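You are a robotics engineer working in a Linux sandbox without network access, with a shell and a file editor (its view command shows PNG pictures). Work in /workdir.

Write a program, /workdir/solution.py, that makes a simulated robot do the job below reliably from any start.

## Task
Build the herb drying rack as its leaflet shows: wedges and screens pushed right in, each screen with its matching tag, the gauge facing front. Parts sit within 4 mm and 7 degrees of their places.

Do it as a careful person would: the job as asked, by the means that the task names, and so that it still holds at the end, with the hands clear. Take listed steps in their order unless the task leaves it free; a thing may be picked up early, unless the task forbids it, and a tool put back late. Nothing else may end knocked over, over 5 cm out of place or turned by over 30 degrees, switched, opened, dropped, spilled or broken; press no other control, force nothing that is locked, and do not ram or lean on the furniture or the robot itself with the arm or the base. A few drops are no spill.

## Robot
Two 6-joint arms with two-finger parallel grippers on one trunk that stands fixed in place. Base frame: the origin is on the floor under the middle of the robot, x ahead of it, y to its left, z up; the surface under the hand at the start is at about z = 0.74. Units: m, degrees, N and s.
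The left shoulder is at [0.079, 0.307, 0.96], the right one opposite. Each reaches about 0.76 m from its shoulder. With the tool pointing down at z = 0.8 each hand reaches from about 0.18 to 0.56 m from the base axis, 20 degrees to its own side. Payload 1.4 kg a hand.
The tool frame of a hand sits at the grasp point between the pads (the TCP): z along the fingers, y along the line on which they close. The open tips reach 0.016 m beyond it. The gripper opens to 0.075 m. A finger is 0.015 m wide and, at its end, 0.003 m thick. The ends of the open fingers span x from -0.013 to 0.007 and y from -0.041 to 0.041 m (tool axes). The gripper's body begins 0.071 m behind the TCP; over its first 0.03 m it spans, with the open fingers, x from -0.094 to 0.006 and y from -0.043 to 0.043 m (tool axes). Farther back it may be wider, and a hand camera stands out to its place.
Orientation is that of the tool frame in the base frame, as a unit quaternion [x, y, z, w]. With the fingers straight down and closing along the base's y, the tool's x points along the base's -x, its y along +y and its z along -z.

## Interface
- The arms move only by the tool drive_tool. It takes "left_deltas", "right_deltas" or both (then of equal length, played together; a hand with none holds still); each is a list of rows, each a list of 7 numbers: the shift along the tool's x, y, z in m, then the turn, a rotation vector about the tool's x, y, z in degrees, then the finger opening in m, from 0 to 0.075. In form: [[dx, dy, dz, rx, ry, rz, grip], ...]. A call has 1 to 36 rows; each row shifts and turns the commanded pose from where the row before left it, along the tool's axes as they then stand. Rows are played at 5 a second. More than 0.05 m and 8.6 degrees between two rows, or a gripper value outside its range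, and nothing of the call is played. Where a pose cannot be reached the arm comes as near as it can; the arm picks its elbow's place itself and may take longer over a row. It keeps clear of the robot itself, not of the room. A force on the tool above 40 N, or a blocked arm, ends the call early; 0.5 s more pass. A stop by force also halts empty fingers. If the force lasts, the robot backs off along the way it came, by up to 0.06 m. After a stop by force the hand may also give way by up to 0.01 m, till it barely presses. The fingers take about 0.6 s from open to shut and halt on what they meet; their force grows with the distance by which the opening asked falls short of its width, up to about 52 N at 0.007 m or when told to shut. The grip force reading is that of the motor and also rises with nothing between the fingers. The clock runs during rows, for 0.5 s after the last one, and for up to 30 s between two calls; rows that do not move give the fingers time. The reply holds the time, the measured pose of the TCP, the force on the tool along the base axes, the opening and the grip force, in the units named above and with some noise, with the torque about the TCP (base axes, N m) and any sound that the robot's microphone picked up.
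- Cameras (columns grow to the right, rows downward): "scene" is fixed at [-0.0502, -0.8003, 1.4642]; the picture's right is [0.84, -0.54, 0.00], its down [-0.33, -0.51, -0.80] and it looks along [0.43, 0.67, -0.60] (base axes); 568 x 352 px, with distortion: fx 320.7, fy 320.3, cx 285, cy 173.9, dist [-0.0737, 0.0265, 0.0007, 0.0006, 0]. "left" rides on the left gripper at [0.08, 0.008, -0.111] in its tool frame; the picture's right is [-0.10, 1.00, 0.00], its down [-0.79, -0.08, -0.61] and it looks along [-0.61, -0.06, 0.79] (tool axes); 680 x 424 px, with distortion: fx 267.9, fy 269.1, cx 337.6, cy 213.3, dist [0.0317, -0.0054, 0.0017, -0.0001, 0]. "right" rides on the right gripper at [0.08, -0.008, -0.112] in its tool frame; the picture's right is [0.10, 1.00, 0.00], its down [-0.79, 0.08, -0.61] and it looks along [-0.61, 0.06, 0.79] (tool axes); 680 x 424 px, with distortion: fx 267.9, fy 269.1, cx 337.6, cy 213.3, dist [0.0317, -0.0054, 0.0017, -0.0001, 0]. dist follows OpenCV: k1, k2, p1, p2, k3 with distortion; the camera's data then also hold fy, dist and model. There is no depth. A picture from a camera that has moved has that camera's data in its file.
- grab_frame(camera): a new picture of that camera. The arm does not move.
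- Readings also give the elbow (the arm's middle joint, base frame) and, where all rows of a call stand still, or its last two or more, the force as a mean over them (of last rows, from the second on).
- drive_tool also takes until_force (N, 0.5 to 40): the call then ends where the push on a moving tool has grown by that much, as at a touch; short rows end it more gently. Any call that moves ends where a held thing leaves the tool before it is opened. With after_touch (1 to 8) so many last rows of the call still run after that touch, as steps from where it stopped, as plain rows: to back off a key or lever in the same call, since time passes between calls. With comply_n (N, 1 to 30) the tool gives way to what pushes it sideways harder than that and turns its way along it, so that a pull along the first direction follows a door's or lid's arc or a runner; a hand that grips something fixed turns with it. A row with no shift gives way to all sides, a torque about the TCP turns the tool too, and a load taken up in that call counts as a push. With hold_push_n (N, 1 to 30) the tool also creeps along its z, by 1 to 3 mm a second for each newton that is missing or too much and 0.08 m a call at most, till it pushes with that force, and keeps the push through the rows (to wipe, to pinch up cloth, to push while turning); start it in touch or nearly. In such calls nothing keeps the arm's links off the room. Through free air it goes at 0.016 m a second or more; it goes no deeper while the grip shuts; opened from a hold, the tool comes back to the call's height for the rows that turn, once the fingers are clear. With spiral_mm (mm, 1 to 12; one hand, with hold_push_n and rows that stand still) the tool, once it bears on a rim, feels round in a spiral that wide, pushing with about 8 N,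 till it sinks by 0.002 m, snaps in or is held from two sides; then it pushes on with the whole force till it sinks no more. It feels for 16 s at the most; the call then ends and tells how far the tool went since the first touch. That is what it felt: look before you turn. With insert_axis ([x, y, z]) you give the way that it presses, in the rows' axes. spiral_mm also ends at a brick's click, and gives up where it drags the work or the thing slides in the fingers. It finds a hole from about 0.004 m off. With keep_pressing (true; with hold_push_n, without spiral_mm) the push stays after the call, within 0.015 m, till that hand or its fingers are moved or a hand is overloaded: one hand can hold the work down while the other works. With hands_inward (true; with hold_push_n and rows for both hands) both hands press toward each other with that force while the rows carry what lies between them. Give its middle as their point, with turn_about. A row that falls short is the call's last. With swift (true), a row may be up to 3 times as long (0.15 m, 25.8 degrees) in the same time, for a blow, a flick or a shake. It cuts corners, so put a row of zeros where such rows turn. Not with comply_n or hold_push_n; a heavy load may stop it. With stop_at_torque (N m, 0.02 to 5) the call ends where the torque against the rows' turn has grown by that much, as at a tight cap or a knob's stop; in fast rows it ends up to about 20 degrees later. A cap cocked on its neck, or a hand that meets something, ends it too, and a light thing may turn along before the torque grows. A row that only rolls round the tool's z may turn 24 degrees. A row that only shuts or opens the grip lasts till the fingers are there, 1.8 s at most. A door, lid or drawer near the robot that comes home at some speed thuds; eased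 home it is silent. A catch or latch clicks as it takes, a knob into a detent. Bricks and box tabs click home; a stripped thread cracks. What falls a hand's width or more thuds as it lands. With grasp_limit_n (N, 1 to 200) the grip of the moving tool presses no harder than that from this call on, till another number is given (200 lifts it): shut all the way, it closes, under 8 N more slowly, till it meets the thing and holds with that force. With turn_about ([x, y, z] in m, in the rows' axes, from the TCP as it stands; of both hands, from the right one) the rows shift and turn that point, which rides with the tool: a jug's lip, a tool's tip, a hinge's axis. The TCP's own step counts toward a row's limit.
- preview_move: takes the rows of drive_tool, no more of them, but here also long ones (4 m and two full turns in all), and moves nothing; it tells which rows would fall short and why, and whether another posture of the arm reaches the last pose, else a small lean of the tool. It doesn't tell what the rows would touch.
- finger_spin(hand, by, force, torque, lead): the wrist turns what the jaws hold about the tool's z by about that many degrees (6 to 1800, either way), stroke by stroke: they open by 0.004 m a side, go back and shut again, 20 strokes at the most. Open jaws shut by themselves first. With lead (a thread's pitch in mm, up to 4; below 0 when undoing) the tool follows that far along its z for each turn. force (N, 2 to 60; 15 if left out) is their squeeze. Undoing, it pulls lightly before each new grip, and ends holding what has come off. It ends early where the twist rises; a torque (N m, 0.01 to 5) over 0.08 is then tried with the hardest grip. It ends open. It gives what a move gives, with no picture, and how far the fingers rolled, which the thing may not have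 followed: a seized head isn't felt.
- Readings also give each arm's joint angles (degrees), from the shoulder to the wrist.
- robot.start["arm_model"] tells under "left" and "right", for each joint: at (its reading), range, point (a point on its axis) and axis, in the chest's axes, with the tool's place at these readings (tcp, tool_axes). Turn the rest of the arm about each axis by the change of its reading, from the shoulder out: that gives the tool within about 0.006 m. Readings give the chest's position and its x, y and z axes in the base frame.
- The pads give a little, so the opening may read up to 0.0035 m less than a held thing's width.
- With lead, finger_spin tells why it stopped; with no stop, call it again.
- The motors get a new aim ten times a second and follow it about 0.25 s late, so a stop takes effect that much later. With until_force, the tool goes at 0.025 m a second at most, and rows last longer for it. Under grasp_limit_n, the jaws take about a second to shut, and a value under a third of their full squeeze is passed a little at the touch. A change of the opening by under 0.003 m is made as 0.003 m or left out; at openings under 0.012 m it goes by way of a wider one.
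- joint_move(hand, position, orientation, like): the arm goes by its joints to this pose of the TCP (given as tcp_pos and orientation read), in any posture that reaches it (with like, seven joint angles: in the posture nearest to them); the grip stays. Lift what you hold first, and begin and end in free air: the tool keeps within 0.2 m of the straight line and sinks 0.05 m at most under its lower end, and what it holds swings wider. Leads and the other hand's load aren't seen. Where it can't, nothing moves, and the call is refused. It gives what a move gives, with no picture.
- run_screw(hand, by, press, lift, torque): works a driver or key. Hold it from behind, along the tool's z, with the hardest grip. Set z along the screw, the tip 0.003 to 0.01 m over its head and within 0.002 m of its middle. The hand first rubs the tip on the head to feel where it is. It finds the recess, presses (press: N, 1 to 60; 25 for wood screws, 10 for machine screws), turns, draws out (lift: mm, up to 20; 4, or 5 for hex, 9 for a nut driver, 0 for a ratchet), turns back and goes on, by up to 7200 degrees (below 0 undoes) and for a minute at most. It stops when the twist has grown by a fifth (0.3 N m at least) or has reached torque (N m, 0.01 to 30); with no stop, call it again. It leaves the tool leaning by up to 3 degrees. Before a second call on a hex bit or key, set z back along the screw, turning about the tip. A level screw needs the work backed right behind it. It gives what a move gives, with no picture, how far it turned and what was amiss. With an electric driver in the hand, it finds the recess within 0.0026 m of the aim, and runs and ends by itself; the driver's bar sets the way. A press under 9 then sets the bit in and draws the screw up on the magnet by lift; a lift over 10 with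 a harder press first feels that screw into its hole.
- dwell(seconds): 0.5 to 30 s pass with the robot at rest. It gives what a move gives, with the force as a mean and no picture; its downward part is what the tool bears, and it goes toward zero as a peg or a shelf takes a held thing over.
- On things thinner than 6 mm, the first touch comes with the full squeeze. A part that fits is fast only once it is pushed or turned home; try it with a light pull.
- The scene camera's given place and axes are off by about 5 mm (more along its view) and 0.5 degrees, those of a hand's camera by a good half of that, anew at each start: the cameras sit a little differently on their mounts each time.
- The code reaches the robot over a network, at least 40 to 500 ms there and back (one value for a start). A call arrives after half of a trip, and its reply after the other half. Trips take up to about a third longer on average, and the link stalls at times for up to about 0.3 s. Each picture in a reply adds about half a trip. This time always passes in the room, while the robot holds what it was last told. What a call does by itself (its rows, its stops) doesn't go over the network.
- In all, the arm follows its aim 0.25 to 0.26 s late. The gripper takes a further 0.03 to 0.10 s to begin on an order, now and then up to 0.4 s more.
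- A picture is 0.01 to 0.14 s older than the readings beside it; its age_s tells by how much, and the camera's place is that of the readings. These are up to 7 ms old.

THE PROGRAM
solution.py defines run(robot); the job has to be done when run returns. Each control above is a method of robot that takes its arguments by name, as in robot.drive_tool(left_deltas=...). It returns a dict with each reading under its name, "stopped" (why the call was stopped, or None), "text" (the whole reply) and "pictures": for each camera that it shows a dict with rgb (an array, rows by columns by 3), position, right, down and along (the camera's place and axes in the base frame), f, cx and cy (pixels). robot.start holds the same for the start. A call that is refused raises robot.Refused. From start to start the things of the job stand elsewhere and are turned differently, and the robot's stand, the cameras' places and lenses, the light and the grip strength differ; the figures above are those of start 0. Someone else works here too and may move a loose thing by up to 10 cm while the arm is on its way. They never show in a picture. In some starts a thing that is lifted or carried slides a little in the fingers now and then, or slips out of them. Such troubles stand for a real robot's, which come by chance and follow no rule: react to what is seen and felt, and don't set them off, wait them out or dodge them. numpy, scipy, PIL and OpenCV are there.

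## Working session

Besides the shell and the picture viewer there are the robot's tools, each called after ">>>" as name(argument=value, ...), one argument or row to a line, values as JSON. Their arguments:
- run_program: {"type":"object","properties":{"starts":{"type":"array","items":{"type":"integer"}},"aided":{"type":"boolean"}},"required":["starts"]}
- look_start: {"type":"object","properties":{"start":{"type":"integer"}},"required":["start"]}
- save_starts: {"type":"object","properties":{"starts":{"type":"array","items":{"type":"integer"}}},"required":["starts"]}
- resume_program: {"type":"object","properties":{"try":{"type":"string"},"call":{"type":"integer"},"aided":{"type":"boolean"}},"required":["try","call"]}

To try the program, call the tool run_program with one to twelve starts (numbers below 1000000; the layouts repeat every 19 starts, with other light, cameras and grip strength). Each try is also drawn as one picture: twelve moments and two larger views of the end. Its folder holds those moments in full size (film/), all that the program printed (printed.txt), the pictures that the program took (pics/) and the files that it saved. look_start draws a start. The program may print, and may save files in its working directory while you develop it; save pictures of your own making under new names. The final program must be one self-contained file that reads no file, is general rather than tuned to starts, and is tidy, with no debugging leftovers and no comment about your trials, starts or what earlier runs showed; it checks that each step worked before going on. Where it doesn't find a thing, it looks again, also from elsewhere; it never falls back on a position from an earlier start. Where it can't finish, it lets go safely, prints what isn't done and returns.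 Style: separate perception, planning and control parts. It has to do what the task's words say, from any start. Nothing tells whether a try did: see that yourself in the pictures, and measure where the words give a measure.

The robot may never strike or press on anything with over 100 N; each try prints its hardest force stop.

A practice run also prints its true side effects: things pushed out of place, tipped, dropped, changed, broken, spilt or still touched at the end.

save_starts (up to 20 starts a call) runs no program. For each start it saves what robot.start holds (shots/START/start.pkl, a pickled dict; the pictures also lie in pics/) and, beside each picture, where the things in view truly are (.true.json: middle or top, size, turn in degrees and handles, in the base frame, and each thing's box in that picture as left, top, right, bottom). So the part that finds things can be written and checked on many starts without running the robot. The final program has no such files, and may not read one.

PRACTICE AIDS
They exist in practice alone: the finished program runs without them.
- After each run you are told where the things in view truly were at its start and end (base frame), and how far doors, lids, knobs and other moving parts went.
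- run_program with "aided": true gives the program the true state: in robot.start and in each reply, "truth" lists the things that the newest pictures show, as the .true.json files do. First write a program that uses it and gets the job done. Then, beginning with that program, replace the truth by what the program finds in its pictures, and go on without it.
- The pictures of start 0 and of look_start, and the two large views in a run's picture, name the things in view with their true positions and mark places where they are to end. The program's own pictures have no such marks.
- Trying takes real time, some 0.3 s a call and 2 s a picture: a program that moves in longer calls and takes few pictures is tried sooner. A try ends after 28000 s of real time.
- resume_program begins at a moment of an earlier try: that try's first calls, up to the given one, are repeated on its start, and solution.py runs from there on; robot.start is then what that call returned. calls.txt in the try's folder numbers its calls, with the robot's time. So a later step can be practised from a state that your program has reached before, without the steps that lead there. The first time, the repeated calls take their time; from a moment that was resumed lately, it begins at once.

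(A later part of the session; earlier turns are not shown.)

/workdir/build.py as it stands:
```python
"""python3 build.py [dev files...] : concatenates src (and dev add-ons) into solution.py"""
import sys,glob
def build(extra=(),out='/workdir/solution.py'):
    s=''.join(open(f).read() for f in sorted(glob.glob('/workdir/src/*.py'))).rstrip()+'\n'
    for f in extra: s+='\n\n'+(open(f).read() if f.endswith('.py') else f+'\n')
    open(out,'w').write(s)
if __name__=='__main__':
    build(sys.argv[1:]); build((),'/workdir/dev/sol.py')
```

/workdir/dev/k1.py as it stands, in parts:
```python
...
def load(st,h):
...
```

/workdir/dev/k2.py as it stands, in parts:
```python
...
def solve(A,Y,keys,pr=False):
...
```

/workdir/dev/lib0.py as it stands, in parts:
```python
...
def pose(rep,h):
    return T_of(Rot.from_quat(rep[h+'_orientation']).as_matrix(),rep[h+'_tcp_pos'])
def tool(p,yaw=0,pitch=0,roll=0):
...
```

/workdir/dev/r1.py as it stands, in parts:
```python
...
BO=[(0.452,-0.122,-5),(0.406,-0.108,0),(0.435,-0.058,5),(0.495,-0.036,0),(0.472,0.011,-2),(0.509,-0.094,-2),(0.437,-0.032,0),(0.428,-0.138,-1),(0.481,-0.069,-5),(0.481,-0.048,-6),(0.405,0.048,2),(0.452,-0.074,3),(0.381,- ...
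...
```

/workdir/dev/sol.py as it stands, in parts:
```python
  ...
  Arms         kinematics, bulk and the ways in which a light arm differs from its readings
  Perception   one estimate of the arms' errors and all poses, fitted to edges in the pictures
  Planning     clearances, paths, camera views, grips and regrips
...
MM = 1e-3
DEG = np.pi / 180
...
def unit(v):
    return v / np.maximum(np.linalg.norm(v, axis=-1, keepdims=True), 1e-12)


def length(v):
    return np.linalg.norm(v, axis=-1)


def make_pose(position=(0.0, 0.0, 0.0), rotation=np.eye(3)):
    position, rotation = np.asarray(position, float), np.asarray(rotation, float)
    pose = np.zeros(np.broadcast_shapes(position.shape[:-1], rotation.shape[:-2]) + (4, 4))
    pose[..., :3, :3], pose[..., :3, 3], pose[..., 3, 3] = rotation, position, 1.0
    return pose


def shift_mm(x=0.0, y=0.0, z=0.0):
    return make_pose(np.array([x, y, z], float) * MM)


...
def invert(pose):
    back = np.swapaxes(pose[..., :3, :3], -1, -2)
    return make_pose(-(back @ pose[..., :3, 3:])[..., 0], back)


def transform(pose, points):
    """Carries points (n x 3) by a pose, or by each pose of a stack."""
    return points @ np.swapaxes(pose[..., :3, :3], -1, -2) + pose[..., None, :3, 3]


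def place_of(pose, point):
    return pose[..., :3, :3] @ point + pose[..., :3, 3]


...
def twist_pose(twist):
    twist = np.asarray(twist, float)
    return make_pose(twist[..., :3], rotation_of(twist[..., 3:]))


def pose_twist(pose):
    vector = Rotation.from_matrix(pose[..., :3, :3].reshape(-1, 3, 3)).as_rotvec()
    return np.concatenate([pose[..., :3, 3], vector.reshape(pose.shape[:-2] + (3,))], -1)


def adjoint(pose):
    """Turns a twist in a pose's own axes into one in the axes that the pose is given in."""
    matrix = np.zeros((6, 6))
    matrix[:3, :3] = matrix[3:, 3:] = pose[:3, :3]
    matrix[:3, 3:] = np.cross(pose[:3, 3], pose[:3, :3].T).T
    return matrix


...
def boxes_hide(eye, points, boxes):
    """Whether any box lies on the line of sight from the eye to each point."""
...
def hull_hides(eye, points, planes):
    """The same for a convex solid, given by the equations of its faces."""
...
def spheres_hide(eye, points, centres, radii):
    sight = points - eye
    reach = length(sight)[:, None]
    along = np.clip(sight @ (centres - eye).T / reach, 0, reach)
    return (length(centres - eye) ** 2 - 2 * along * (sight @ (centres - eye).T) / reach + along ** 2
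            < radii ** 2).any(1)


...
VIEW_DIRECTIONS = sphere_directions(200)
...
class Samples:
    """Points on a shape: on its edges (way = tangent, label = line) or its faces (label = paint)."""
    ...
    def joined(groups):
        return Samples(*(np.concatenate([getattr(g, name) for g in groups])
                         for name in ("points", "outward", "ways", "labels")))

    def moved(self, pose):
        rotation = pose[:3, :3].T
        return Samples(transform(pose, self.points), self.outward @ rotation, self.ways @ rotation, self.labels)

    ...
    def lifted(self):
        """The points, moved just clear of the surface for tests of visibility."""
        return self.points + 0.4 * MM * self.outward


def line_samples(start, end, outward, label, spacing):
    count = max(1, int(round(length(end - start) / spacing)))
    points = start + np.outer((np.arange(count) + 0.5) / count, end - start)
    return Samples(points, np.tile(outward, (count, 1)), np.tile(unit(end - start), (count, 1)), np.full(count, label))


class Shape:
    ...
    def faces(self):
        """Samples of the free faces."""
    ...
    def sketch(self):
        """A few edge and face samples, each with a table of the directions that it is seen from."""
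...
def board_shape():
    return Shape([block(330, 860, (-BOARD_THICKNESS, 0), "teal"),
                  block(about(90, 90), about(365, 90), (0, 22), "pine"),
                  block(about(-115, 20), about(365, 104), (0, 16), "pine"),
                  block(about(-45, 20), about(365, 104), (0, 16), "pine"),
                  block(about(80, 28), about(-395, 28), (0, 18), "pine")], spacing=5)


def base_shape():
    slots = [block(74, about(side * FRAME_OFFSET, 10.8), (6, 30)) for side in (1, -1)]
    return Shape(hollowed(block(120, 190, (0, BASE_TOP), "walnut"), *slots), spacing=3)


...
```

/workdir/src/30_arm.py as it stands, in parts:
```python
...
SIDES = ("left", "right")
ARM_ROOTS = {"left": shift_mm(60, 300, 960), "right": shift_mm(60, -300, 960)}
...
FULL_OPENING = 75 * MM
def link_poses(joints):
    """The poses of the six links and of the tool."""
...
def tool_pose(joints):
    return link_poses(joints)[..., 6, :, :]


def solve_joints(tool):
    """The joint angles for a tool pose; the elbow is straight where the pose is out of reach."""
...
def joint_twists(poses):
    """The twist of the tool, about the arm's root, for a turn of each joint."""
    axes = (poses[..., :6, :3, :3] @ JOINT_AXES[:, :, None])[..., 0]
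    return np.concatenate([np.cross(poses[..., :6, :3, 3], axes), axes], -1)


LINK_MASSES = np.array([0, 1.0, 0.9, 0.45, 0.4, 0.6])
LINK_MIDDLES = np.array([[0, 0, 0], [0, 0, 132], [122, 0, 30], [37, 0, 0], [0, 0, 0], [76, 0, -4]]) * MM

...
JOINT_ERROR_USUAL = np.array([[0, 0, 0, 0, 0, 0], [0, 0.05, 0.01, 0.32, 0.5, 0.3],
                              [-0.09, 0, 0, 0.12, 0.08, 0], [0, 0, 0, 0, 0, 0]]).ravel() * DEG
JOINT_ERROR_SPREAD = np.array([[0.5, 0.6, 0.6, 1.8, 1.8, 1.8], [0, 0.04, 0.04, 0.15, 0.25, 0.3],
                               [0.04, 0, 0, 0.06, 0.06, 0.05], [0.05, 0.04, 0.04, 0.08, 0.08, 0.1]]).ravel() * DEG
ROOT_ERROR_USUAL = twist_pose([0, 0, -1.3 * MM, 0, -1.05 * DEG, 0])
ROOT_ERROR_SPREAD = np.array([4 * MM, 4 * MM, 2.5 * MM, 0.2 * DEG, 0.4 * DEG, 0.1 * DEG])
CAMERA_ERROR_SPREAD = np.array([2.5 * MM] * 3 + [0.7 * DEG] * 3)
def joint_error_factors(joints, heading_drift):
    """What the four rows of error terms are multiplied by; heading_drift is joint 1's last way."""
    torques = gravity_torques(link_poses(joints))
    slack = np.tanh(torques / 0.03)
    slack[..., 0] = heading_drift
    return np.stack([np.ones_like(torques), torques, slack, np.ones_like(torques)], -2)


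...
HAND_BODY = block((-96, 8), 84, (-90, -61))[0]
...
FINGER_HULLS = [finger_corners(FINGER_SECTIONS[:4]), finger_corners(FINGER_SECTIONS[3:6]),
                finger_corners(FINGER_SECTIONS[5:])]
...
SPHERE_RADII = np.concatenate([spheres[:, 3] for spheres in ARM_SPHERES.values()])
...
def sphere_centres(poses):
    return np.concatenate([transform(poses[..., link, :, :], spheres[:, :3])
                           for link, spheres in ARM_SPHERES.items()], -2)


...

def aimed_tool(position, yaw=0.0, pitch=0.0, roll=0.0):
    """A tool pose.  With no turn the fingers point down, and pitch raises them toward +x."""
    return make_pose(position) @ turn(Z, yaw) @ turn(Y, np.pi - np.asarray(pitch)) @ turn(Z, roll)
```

```bash
cd /workdir; sed -i 's/\[122, 0, 30\], \[37, 0, 0\]/[122, 0, 30], [37, 0, 20]/' src/30_arm.py
cat > src/40_estimate.py <<'E'
# ==================================================================================================
# Perception: the estimate of where everything is
# ==================================================================================================

def spread(shift, angle):
    """Standard deviations of a twist, from millimetres and degrees: one number or three of each."""
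    return np.concatenate([np.broadcast_to(shift, 3) * MM, np.broadcast_to(angle, 3) * DEG])


class Frame:
    """A pose that is estimated relative to a parent frame, or to the board if it has none."""
    slot = slice(0, 0)

    def __init__(self, parent, value):
        self.parent, self.value = parent, value

    @property
    def local(self):
        return self.value

    @property
    def pose(self):
        return self.local if self.parent is None else self.parent.pose @ self.local

    def stepped(self, value, step):
        return value @ twist_pose(step)

    def own_jacobian(self):
        return adjoint(self.pose)

    def jacobian(self, size):
        """The twist of this frame about the board's origin for a change in each unknown."""
        matrix = np.zeros((6, size)) if self.parent is None else self.parent.jacobian(size)
        if self.slot.stop:
            matrix[:, self.slot] = self.own_jacobian()
        return matrix


class Body(Frame):
    """A frame with a shape.  It takes part in seeing and planning only while it is known."""

    def __init__(self, name, shape, parent=None, value=np.eye(4), known=True):
        super().__init__(parent, value)
        self.name, self.shape, self.known = name, shape, known

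    @property
    def centre(self):
        return place_of(self.pose, self.shape.centre)


class Arm(Frame):
    """An arm.  As a frame it is the true pose of the tool, and its value is the joints' errors."""

    def __init__(self, side, robot_frame):
        super().__init__(Frame(robot_frame, ARM_ROOTS[side] @ ROOT_ERROR_USUAL), JOINT_ERROR_USUAL)
        self.side = side
        self.camera = Frame(self, np.eye(4))
        self.joints = np.zeros(6)
        self.heading_drift = 0.0
        self.opening = FULL_OPENING

    def errors(self, joints):
        return (joint_error_factors(joints, self.heading_drift) * self.value.reshape(4, 6)).sum(-2)

    @property
    def true_joints(self):
        return self.joints + self.errors(self.joints)

    @property
    def local(self):
        return tool_pose(self.true_joints)

    def stepped(self, value, step):
        return value + step

    def own_jacobian(self):
        twists = joint_twists(link_poses(self.true_joints)).T
        factors = joint_error_factors(self.joints, self.heading_drift)
        return adjoint(self.parent.pose) @ np.tile(twists, 4) * factors.ravel()

    def links_at(self, joints):
        """The links' true poses when the joints read these angles."""
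        return self.parent.pose @ link_poses(joints + self.errors(joints))

    def joints_for(self, tool):
        """The joint readings at which the tool truly has a pose."""
        true = solve_joints(invert(self.parent.pose) @ tool)
        return true - self.errors(true - self.errors(true))


class Estimate:
    """The frames and the joint covariance of their errors: an iterated Kalman filter."""

    def __init__(self):
        self.frames, self.covariance = [], np.zeros((0, 0))

    @property
    def size(self):
        return len(self.covariance)

    def add(self, frame, spreads):
        frame.slot = slice(self.size, self.size + len(spreads))
        self.covariance = np.pad(self.covariance, (0, len(spreads)))
        self.covariance[frame.slot, frame.slot] = np.diag(spreads ** 2)
        self.frames.append(frame)
        return frame

    def loosen(self, frame, spreads, axes):
        """Adds uncertainty to a frame, with spreads given in the axes of some pose."""
        mapping = adjoint(invert(frame.pose) @ axes) * spreads
        self.covariance[frame.slot, frame.slot] += mapping @ mapping.T

    def reset(self, frame, parent, value, spreads, axes=None):
        """Gives a frame a new parent and pose, unrelated to its old one."""
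        frame.parent, frame.value = parent, value
        self.covariance[frame.slot] = self.covariance[:, frame.slot] = 0
        self.loosen(frame, spreads, frame.pose if axes is None else axes)

    def arm_moved(self, arm, joints):
        """Takes new joint readings; the posture-bound part of the arm's error fades with the move."""
        change = joints - arm.joints
        kept = np.exp(-length(change) / (25 * DEG))
        fading = slice(arm.slot.stop - 6, arm.slot.stop)
        self.covariance[fading] *= kept
        self.covariance[:, fading] *= kept
        self.covariance[fading, fading] += np.diag((1 - kept ** 2) * JOINT_ERROR_SPREAD[-6:] ** 2)
        arm.value = arm.value * np.repeat([1, 1, 1, kept], 6)
        arm.heading_drift = float(np.clip(arm.heading_drift + change[0] / (0.15 * DEG), -1, 1))
        arm.joints = joints

    def relative_jacobian(self, frame, other, axes=np.eye(4)):
        return adjoint(invert(axes)) @ (frame.jacobian(self.size) - other.jacobian(self.size))

    def relative_covariance(self, frame, other, axes):
        jacobian = self.relative_jacobian(frame, other, axes)
        return jacobian @ self.covariance @ jacobian.T

    def values(self):
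        return [frame.value for frame in self.frames]

    def apply(self, values, correction):
        for frame, value in zip(self.frames, values):
            frame.value = frame.stepped(value, correction[frame.slot])

    def narrowed(self, information):
        """The covariance after measurements with this information matrix."""
        result = np.linalg.solve(np.eye(self.size) + self.covariance @ information, self.covariance)
        return (result + result.T) / 2


E
cat > src/42_picture.py <<'E'
# ==================================================================================================
# Perception: edges and colours in a picture
# ==================================================================================================

GAMMA = 2.2
DARK_FLOOR = (25 / 255) ** GAMMA
EDGE_BINS = 12

# Each paint's hue (degrees) and saturation, with their tolerances, once the board looks as it should.
PAINTS = {
    "teal": (160, 30, 0.3, 0.2),
}


class Lens:
    """A pinhole camera; pictures are straightened to fit it."""

    def __init__(self, data):
        self.height, self.width = data["rgb"].shape[:2]
        self.focal, self.middle = data["f"], np.array([data["cx"], data["cy"]])
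        actual, ideal = (np.array([[data["f"], 0, data["cx"]], [0, fy, data["cy"]], [0, 0, 1]])
                         for fy in (data.get("fy", data["f"]), data["f"]))
        self.maps = cv2.initUndistortRectifyMap(actual, np.array(data.get("dist", np.zeros(5)), float), None, ideal,
                                                (self.width, self.height), cv2.CV_32FC1)
        self.usable = cv2.erode(self.straighten(np.ones((self.height, self.width), np.float32)), np.ones((9, 9)),
                                borderValue=0) > 0.99

    def straighten(self, image):
        return cv2.remap(image, *self.maps, cv2.INTER_CUBIC)

    def pixels(self, points):
        """The pixels of points in the camera's axes."""
        return points[..., :2] / np.maximum(points[..., 2:], 1e-3) * self.focal + self.middle

    def cells(self, points):
        """The same as whole rows and columns; points out of view land on the unusable border."""
        pixels = np.rint(self.pixels(points))
        return (np.clip(pixels[..., 1], 0, self.height - 1).astype(int),
                np.clip(pixels[..., 0], 0, self.width - 1).astype(int))

    def shows(self, points):
        return self.usable[self.cells(points)] & (points[..., 2] > 0.03)

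    def rays(self, pixels):
        return np.concatenate([(pixels - self.middle) / self.focal, np.ones(pixels.shape[:-1] + (1,))], -1)


def colour_contrast(change):
    """One number for a relative change of the three colours, with weight on a change of hue."""
    grey = change.mean(-1, keepdims=True)
    return np.sqrt(grey[..., 0] ** 2 + 4 * ((change - grey) ** 2).sum(-1))


def edge_strength(contrast):
    return np.clip((contrast - 0.04) / 0.2, 0, 1)


def blurred(image, sigma):
    if sigma <= 4:
        return cv2.GaussianBlur(image, (0, 0), sigma)
    small = cv2.resize(image, None, fx=0.25, fy=0.25, interpolation=cv2.INTER_AREA)
    return cv2.resize(cv2.GaussianBlur(small, (0, 0), sigma / 4), image.shape[1::-1])


class Picture:
    """A hand camera's picture.  pose is where it was taken from, free marks what the arms don't hide."""

    def __init__(self, rgb, lens, arm):
        self.lens, self.arm = lens, arm
        self.light = np.maximum(lens.straighten((rgb.astype(np.float32) / 255) ** GAMMA), 0)
        self.pose, self.free = arm.camera.pose, lens.usable
        self.balance = np.ones(3, np.float32)
        self._maps = {}

    def edge_offsets(self, pixels, normals, sigma):
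        """How far across from each pixel the picture has an edge, and how sure that is (0 to 1)."""
        across = np.arange(-int(3 * sigma) - 2, int(3 * sigma) + 2.1, 0.5)
        along = np.linspace(-2, 2, 3)
        grid = (pixels[:, None, None] + across[:, None, None] * normals[:, None, None]
                + along[:, None] * (normals[:, ::-1] * (-1, 1))[:, None, None]).astype(np.float32)
        grid = grid.reshape(len(pixels), -1, 2)
        profile = cv2.remap(self.light, grid, None, cv2.INTER_LINEAR, borderMode=cv2.BORDER_REPLICATE)
        profile = profile.reshape(len(pixels), len(across), len(along), 3).mean(2)
        level = profile.mean((1, 2), keepdims=True) + DARK_FLOOR
        contrast = colour_contrast((profile[:, 4:] - profile[:, :-4]) / level / GAMMA)
        before, here, after = contrast[:, :-2], contrast[:, 1:-1], contrast[:, 2:]
        peak = (here >= before) & (here > after)
        places = across[3:-3] + peak * 0.25 * (before - after) / np.minimum(before - 2 * here + after, -1e-9)
        weights = peak * edge_strength(here) * np.exp(-0.5 * (places / sigma) ** 2)
        total = weights.sum(1)
        return (weights * places).sum(1) / (total + 1e-9), total / (total + 0.15)

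    @cached_property
    def _thin_edges(self):
        """Thinned edges, as one image for each direction."""
        logs = cv2.GaussianBlur(np.log(self.light + DARK_FLOOR) / GAMMA, (0, 0), 0.7)
        grey = logs.mean(2, keepdims=True)
        channels = np.concatenate([grey, 2 * (logs - grey)], 2)
        du, dv = (cv2.Sobel(channels, cv2.CV_32F, *order, scale=0.3) for order in ((1, 0), (0, 1)))
        uu, vv, uv = (du * du).sum(2), (dv * dv).sum(2), (du * dv).sum(2)
        contrast, angle = np.sqrt(np.hypot(uu - vv, 2 * uv)), 0.5 * np.arctan2(2 * uv, uu - vv)
        rows, columns = np.indices(angle.shape, np.float32)
        for sign in (1, -1):
            beside = cv2.remap(contrast, columns + sign * np.cos(angle), rows + sign * np.sin(angle), cv2.INTER_LINEAR)
            rows[contrast < beside] = -9
        strength = edge_strength(contrast) * (rows >= 0) * self.free
        return [(strength * np.exp(11 * (np.cos(2 * (angle - np.float32(np.pi * k / EDGE_BINS))) - 1)))
                .astype(np.float32) for k in range(EDGE_BINS)]

    def edge_evidence(self, sigma):
        """For each direction and pixel, the log odds of an edge near it against the clutter around."""
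        if sigma not in self._maps:
            floor = 0.03 / sigma
            self._maps[sigma] = np.array([np.log((floor + blurred(edges, sigma)) / (floor + blurred(edges, 8 + 3 * sigma)))
                                          for edges in self._thin_edges]) * self.free
        return self._maps[sigma]

    @cached_property
    def hsv(self):
        balanced = (cv2.GaussianBlur(self.light, (0, 0), 1.0) * self.balance) ** (1 / GAMMA)
        return cv2.cvtColor(balanced.astype(np.float32), cv2.COLOR_RGB2HSV)

    def paint_evidence(self, paint, sigma):
        """For each pixel, from -1 to 1, whether it has a paint's colour; 0 where nothing can be said."""
        if (paint, sigma) not in self._maps:
            hue, hue_tolerance, saturation, saturation_tolerance = PAINTS[paint]
            off = (((self.hsv[..., 0] - hue + 180) % 360 - 180) / hue_tolerance) ** 4
            off += ((self.hsv[..., 1] - saturation) / saturation_tolerance) ** 4
            self._maps[paint, sigma] = blurred(((2 / (1 + off) - 1) * self.free).astype(np.float32), sigma) * self.free
        return self._maps[paint, sigma]


def edge_geometry(lens, camera, edges):
    """For edge samples in the board's frame: pixels, normals in the picture, how each sample moves
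    along its normal with a twist of its body, and pixels per metre across and along the edge."""
    local = edges.moved(invert(camera))
    depth = np.maximum(local.points[:, 2:], 1e-3)
    slopes = local.points[:, :2] / depth
    tangents = (local.ways[:, :2] - slopes * local.ways[:, 2:]) * lens.focal / depth
    normals = unit(tangents)[:, ::-1] * (-1, 1)
    pushes = np.column_stack([normals, -(normals * slopes).sum(1)]) * lens.focal / depth @ camera[:3, :3].T
    return (lens.pixels(local.points), normals, np.hstack([pushes, np.cross(edges.points, pushes)]),
            length(pushes), length(tangents))


def edge_weights(trust, lines, across_scale, along_pixels):
    """Weights of edge samples, such that a whole line counts no more than its model is worth."""
    weights = trust * np.minimum(along_pixels / 3, 1) / 0.5 ** 2
    line_variance = 0.25 ** 2 + (0.2 * MM * across_scale) ** 2
    return weights / (1 + 0.5 * line_variance * np.bincount(lines, weights)[lines])


def match_scores(shape, poses, pictures, sigma, colour_weight=1.0):
    """How well a shape, at each of many poses, explains the edges and colours of pictures."""
    (edges, edges_seen), (faces, faces_seen) = shape.sketch
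    scores = np.zeros(len(poses))
    for picture in pictures:
        placed = (invert(picture.pose) @ poses).astype(np.float32)
        views = np.argmax((invert(placed)[:, :3, 3] - shape.centre) @ VIEW_DIRECTIONS.T, 1)
        points = transform(placed, edges.points.astype(np.float32))
        ways = edges.ways.astype(np.float32) @ np.swapaxes(placed[:, :3, :3], 1, 2)
        normal_u = points[..., 1] * ways[..., 2] - points[..., 2] * ways[..., 1]
        normal_v = points[..., 2] * ways[..., 0] - points[..., 0] * ways[..., 2]
        bins = np.rint(np.arctan2(normal_v, normal_u) * (EDGE_BINS / np.pi)).astype(int) % EDGE_BINS
        scores += (picture.edge_evidence(sigma)[(bins, *picture.lens.cells(points))] * edges_seen[views]).mean(1)
        for paint in set(faces.labels) & set(PAINTS) if colour_weight else ():
            painted = faces.labels == paint
            cells = picture.lens.cells(transform(placed, faces.points[painted].astype(np.float32)))
            evidence = picture.paint_evidence(paint, sigma)[cells] * faces_seen[views][:, painted]
            scores += colour_weight * evidence.sum(1) / len(faces)
    return scores


def evolve(score, population, sigmas, rng, survivors=60, children=600):
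    """Differential evolution of parameter rows, with the pictures less blurred at each round."""
    for sigma in sigmas:
        best = population[np.argsort(-score(population, sigma))[:survivors]]
        picks = best[rng.integers(len(best), size=(3, children))]
        population = np.vstack([best, picks[0] + rng.uniform(0.2, 0.8, (children, 1)) * (picks[1] - picks[2])])
    scores = score(population, sigmas[-1])
    return population[scores.argmax()], scores.max()


E
cat > src/44_world.py <<'E'
# ==================================================================================================
# Perception: fitting the estimate to pictures
# ==================================================================================================

USUAL_BOARD = shift_mm(445, -40, 752)
BOARD_SPREAD = spread((60, 90, 1), (0.02, 0.02, 5))
BASE_PLACE = shift_mm(75, 0, 0)

# The outline of an open finger as its own camera sees it, for the finger on the side of +y.
FINGER_OUTLINE = []


def finger_edges(opening):
    lines = [line_samples((np.array(start) * MM + opening / 2 * Y) * mirror, (np.array(end) * MM + opening / 2 * Y) * mirror,
                          np.zeros(3), 2 * i + side, 1.5 * MM)
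             for i, (start, end) in enumerate(FINGER_OUTLINE) for side, mirror in enumerate(((1, 1, 1), (1, -1, 1)))]
    return Samples.joined(lines)


def hand_hulls(opening):
    """The faces of convex solids that cover a hand's fingers and body."""
    body = HAND_BODY[np.array(list(itertools.product((0, 3), repeat=3))) + np.arange(3)]
    fingers = [(hull + opening / 2 * Y) * (1, side, 1) for hull in FINGER_HULLS for side in (1, -1)]
    return [np.unique(ConvexHull(points).equations.round(6), axis=0) - (0, 0, 0, 1 * MM) for points in [body, *fingers]]


class World:
    """What is believed about the robot and the things, and how pictures improve that."""

    def __init__(self, start):
        self.estimate = Estimate()
        self.rng = np.random.default_rng(0)
        self.robot = self.estimate.add(Frame(None, invert(USUAL_BOARD)), np.zeros(6))
        self.estimate.loosen(self.robot, BOARD_SPREAD, np.eye(4))
        self.arms, self.lenses = {}, {}
        for side in SIDES:
            arm = self.arms[side] = Arm(side, self.robot)
            data = start["pictures"][side]
            axes = Rotation.from_matrix(np.column_stack([data["right"], data["down"], data["along"]])).as_matrix()
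            arm.camera.value = invert(read_tool(start, side)) @ make_pose(data["position"], axes)
            arm.joints = read_joints(start, side)
            self.estimate.add(arm.parent, ROOT_ERROR_SPREAD)
            self.estimate.add(arm, JOINT_ERROR_SPREAD)
            self.estimate.add(arm.camera, CAMERA_ERROR_SPREAD)
            self.lenses[arm] = Lens(data)
        self.board = Body("board", board_shape())
        self.base = self.estimate.add(Body("base", base_shape(), None, BASE_PLACE), spread((0.7, 0.7, 0.1), (0, 0, 0.2)))
        self.bodies = [self.board, self.base]
        self.balances = {arm: np.ones(3, np.float32) for arm in self.arms.values()}

    def other_arm(self, arm):
        return next(other for other in self.arms.values() if other is not arm)

    def snapshot(self):
        """Everything that can hide something, with its pose at this moment."""
        bodies = [(body, body.pose) for body in self.bodies if body.known]
        hands = {arm: (arm.pose, hand_hulls(arm.opening), sphere_centres(arm.links_at(arm.joints)))
                 for arm in self.arms.values()}
        return bodies, hands

    def hidden_by_arms(self, arm, camera, points, hands):
        hidden = np.zeros(len(points), bool)
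        for other, (tool, hulls, centres) in hands.items():
            back = invert(camera @ invert(arm.camera.value) if other is arm else tool)
            eye, local = place_of(back, camera[:3, 3]), transform(back, points)
            for planes in hulls:
                hidden |= hull_hides(eye, local, planes)
            if other is not arm:
                hidden |= spheres_hide(camera[:3, 3], points, centres, SPHERE_RADII)
        return hidden

    def in_sight(self, arm, camera, points, snapshot):
        """Which points an arm's camera would see from a pose."""
        bodies, hands = snapshot
        seen = self.lenses[arm].shows(transform(invert(camera), points))
        seen[seen] = ~self.hidden_by_arms(arm, camera, points[seen], hands)
        for body, pose in bodies:
            back = invert(pose)
            eye, indices = place_of(back, camera[:3, 3]), np.flatnonzero(seen)
            local = transform(back, points[indices])
            near = boxes_hide(eye, local, body.shape.bounds)
            seen[indices[near]] = ~boxes_hide(eye, local[near], body.shape.boxes)
        return seen

    def picture(self, arm, rgb):
        lens = self.lenses[arm]
        picture = Picture(rgb, lens, arm)
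        picture.balance = self.balances[arm]
        grid = np.stack(np.meshgrid(np.arange(1.5, lens.width, 4), np.arange(1.5, lens.height, 4)), -1)
        far = transform(picture.pose, lens.rays(grid).reshape(-1, 3))
        hidden = self.hidden_by_arms(arm, picture.pose, far, self.snapshot()[1]).reshape(grid.shape[:2])
        hidden = cv2.resize(hidden.astype(np.uint8), (lens.width, lens.height), interpolation=cv2.INTER_NEAREST)
        picture.free = lens.usable & (cv2.dilate(hidden, np.ones((5, 5))) == 0)
        return picture

    def sightings(self, arm, bodies):
        """The edges of bodies, and of the arm's own fingers, that its camera should see."""
        snapshot, camera = self.snapshot(), arm.camera.pose
        result = []
        for body in bodies:
            edges = body.shape.edges
            edges = edges[self.in_sight(arm, camera, transform(body.pose, edges.lifted()), snapshot)]
            if len(edges) > 5:
                result.append((body, edges, body.shape.spacing))
        if FINGER_OUTLINE and all(body.parent is not arm for body in self.bodies):
            result.append((arm, finger_edges(arm.opening), 1.5 * MM))
        return result

    def pixel_doubt(self, arm, body):
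        """By how many pixels a body may lie from where it is expected, at one standard deviation."""
        camera = arm.camera.pose
        points = transform(body.pose, body.shape.sketch[0][0].points)
        edges = body.shape.sketch[0][0].moved(body.pose)[self.lenses[arm].shows(transform(invert(camera), points))]
        if not len(edges):
            return 0.0
        rows = edge_geometry(self.lenses[arm], camera, edges)[2]
        variances = ((rows @ self.estimate.relative_covariance(body, arm.camera, np.eye(4))) * rows).sum(1)
        return float(np.sqrt(np.percentile(variances, 80)))

    def search_camera(self, picture):
        """A rough correction of all unknowns, from a wide search for the camera's pose."""
        arm, start = picture.arm, picture.arm.camera.pose
        covariance = self.estimate.relative_covariance(arm.camera, self.board, start)
        root = np.linalg.cholesky(covariance + 1e-12 * np.eye(6))
        bodies = [(body.shape, body.pose) for body in self.bodies if body.known and body.parent not in self.lenses]

        def score(rows, sigma):
            changes = start @ invert(start @ twist_pose(rows @ root.T))
            fit = sum(match_scores(shape, changes @ pose, [picture], sigma) * shape.radius for shape, pose in bodies)
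            return 400 * fit - 0.5 * (rows ** 2).sum(1)

        sigmas = [12, 12, 12, 8, 8, 8, 4, 4, 4, 4, 2, 2, 2] if self.pixel_doubt(arm, self.board) > 12 else [4, 4, 4, 2, 2, 2]
        best, _ = evolve(score, self.rng.normal(size=(500 * len(sigmas), 6)), sigmas, self.rng)
        found = start @ twist_pose(root @ best)
        values, correction = self.estimate.values(), np.zeros(self.estimate.size)
        for _ in range(4):
            jacobian = self.estimate.relative_jacobian(arm.camera, self.board, arm.camera.pose)
            gain = self.estimate.covariance @ jacobian.T
            wanted = pose_twist(invert(arm.camera.pose) @ found) + jacobian @ correction
            correction = gain @ np.linalg.solve(jacobian @ gain + 1e-10 * np.eye(6), wanted)
            self.estimate.apply(values, correction)
        return correction

    def fuse(self, picture, leave_out=()):
        """Fits all unknowns to the edges in a picture.  Returns the bodies' shares of matched edges."""
        arm, estimate = picture.arm, self.estimate
        bodies = [body for body in self.bodies if body.known and body not in leave_out]
        values, correction = estimate.values(), np.zeros(estimate.size)
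        if self.pixel_doubt(arm, self.board) > 2.5:
            correction = self.search_camera(picture)
        for step, sigma in enumerate((3, 2.4, 2, 1.6, 1.3, 1, 0.8, 0.8)):
            if step % 4 == 0:
                sightings = self.sightings(arm, bodies)
            information, pull, support = np.zeros((estimate.size,) * 2), np.zeros(estimate.size), {}
            for frame, edges, spacing in sightings:
                pixels, normals, rows, across, along = edge_geometry(picture.lens, arm.camera.pose, edges.moved(frame.pose))
                offsets, trust = picture.edge_offsets(pixels, normals, sigma)
                weights = edge_weights(trust, edges.labels, across, along * spacing) / max(1, sigma) ** 2
                jacobian = estimate.relative_jacobian(frame, arm.camera)
                information += jacobian.T @ (rows.T * weights) @ rows @ jacobian
                pull += jacobian.T @ (rows.T @ (weights * offsets))
                extent = along * spacing
                support[frame] = ((trust > 0.4) * (np.abs(offsets) < 1)) @ extent / extent.sum(), extent.sum()
            covariance = estimate.narrowed(information)
            correction = covariance @ (pull + information @ correction)
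            estimate.apply(values, correction)
        estimate.covariance = covariance
        picture.pose = arm.camera.pose
        return support


def read_tool(reply, side):
    return make_pose(reply[side + "_tcp_pos"], Rotation.from_quat(reply[side + "_orientation"]).as_matrix())


def read_joints(reply, side):
    return solve_joints(invert(ARM_ROOTS[side]) @ read_tool(reply, side))


E
cat > dev/vis.py <<'E'
import numpy as np, cv2
def overlay(S,world,pic,sc=2.0,crop=None,flip=True,gam=0.75,bodies=None,text=None):
    im=(255*np.clip(pic.light,0,1)**(gam/2.2)).astype(np.uint8)[:,:,::-1]
    im=cv2.resize(im,None,fx=sc,fy=sc,interpolation=cv2.INTER_CUBIC)
    for fr,e,sp in world.sightings(pic.arm,[b for b in (bodies or world.bodies) if b.known]):
        uv=pic.lens.pixels(S.transform(S.invert(pic.arm.camera.pose)@fr.pose,e.points))
        for p in (uv+.5)*sc-.5: cv2.circle(im,(int(round(p[0]*8)),int(round(p[1]*8))),6,(255,255,0),-1,cv2.LINE_AA,3)
    c,_=cv2.findContours(cv2.resize(pic.free.astype(np.uint8),None,fx=sc,fy=sc,interpolation=0),cv2.RETR_LIST,cv2.CHAIN_APPROX_NONE); cv2.drawContours(im,c,-1,(255,0,255),1)
    if crop: im=im[int(crop[1]*sc):int(crop[3]*sc),int(crop[0]*sc):int(crop[2]*sc)]
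    im=np.ascontiguousarray(im[::-1,::-1]) if flip else im
    if text: cv2.putText(im,text,(5,18),0,0.6,(0,255,255),2)
    return im
def sheet(ims,cols,out):
    ims=list(ims)
    while len(ims)%cols: ims.append(ims[0]*0)
    cv2.imwrite(out,np.vstack([np.hstack(ims[i:i+cols]) for i in range(0,len(ims),cols)]))
E
python3 build.py; cd dev; cat > t2.py <<'E'
import sol as S; from sol import *
import pickle,time,vis,sys
np.set_printoptions(precision=2,suppress=True,linewidth=200)
from r1 import BO
ims=[]
for st in range(int(sys.argv[1]),int(sys.argv[2])):
    d=pickle.load(open(f'../shots/{st}/start.pkl','rb')); w=World(d); t=time.time(); o=[]
    for h in SIDES:
        a=w.arms[h]; p=w.picture(a,d['pictures'][h]['rgb']); db=w.pixel_doubt(a,w.board); s=w.fuse(p); o.append((round(db),[(b.name,round(v[0],2),int(v[1])) for b,v in s.items()]))
        ims.append(vis.overlay(S,w,p,0.6,text=str(st)))
    B=invert(w.robot.pose); print(st,(B[:2,3]-BO[st][:2])/MM,round(pose_twist(B)[5]/DEG-BO[st][2],1),str(o).replace('np.float64',''),round(time.time()-t,1))
vis.sheet(ims,4,'../v/a.png')
E
export OMP_NUM_THREADS=1 OPENBLAS_NUM_THREADS=1; python3 t2.py 0 10
```

```text
0 [ 1. -1.] 0.7 [(60, [('board', (0.89), 1492), ('base', (0.97), 396)]), (21, [('board', (0.81), 2299), ('base', (0.93), 372)])] 4.8
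1 [-7. -0.] -0.4 [(54, [('board', (0.7), 2648), ('base', (0.88), 413)]), (19, [('board', (0.86), 1479), ('base', (0.9), 544)])] 3.8
2 [-3. -2.] -1.2 [(53, [('board', (0.71), 2655), ('base', (0.86), 312)]), (19, [('board', (0.7), 2265), ('base', (0.95), 356)])] 4.0
3 [-7.  6.] 1.7 [(50, [('board', (0.92), 2243), ('base', (0.9), 284)]), (15, [('board', (0.85), 1042), ('base', (0.97), 524)])] 3.8
4 [-1.  1.] 0.8 [(47, [('board', (0.94), 1732), ('base', (0.99), 422)]), (25, [('board', (0.86), 1253), ('base', (0.99), 467)])] 3.7
5 [-4. -5.] -1.3 [(58, [('board', (0.86), 1377), ('base', (0.98), 475)]), (18, [('board', (0.89), 1197), ('base', (0.95), 200)])] 3.8
6 [ 5. -6.] -2.2 [(47, [('board', (0.91), 1999), ('base', (0.9), 322)]), (19, [('board', (0.84), 2641), ('base', (0.91), 515)])] 4.5
7 [-8.  3.] 1.1 [(55, [('board', (0.74), 2116), ('base', (0.95), 292)]), (19, [('board', (0.94), 2167), ('base', (0.75), 460)])] 4.2
8 [-8.  1.] -0.8 [(58, [('board', (0.89), 1442), ('base', (0.99), 491)]), (17, [('board', (0.78), 1370), ('base', (0.97), 318)])] 3.6
9 [-8. -2.] -0.8 [(57, [('board', (0.97), 1435), ('base', (0.93), 483)]), (19, [('board', (0.78), 2409), ('base', (0.84), 316)])] 3.7
```

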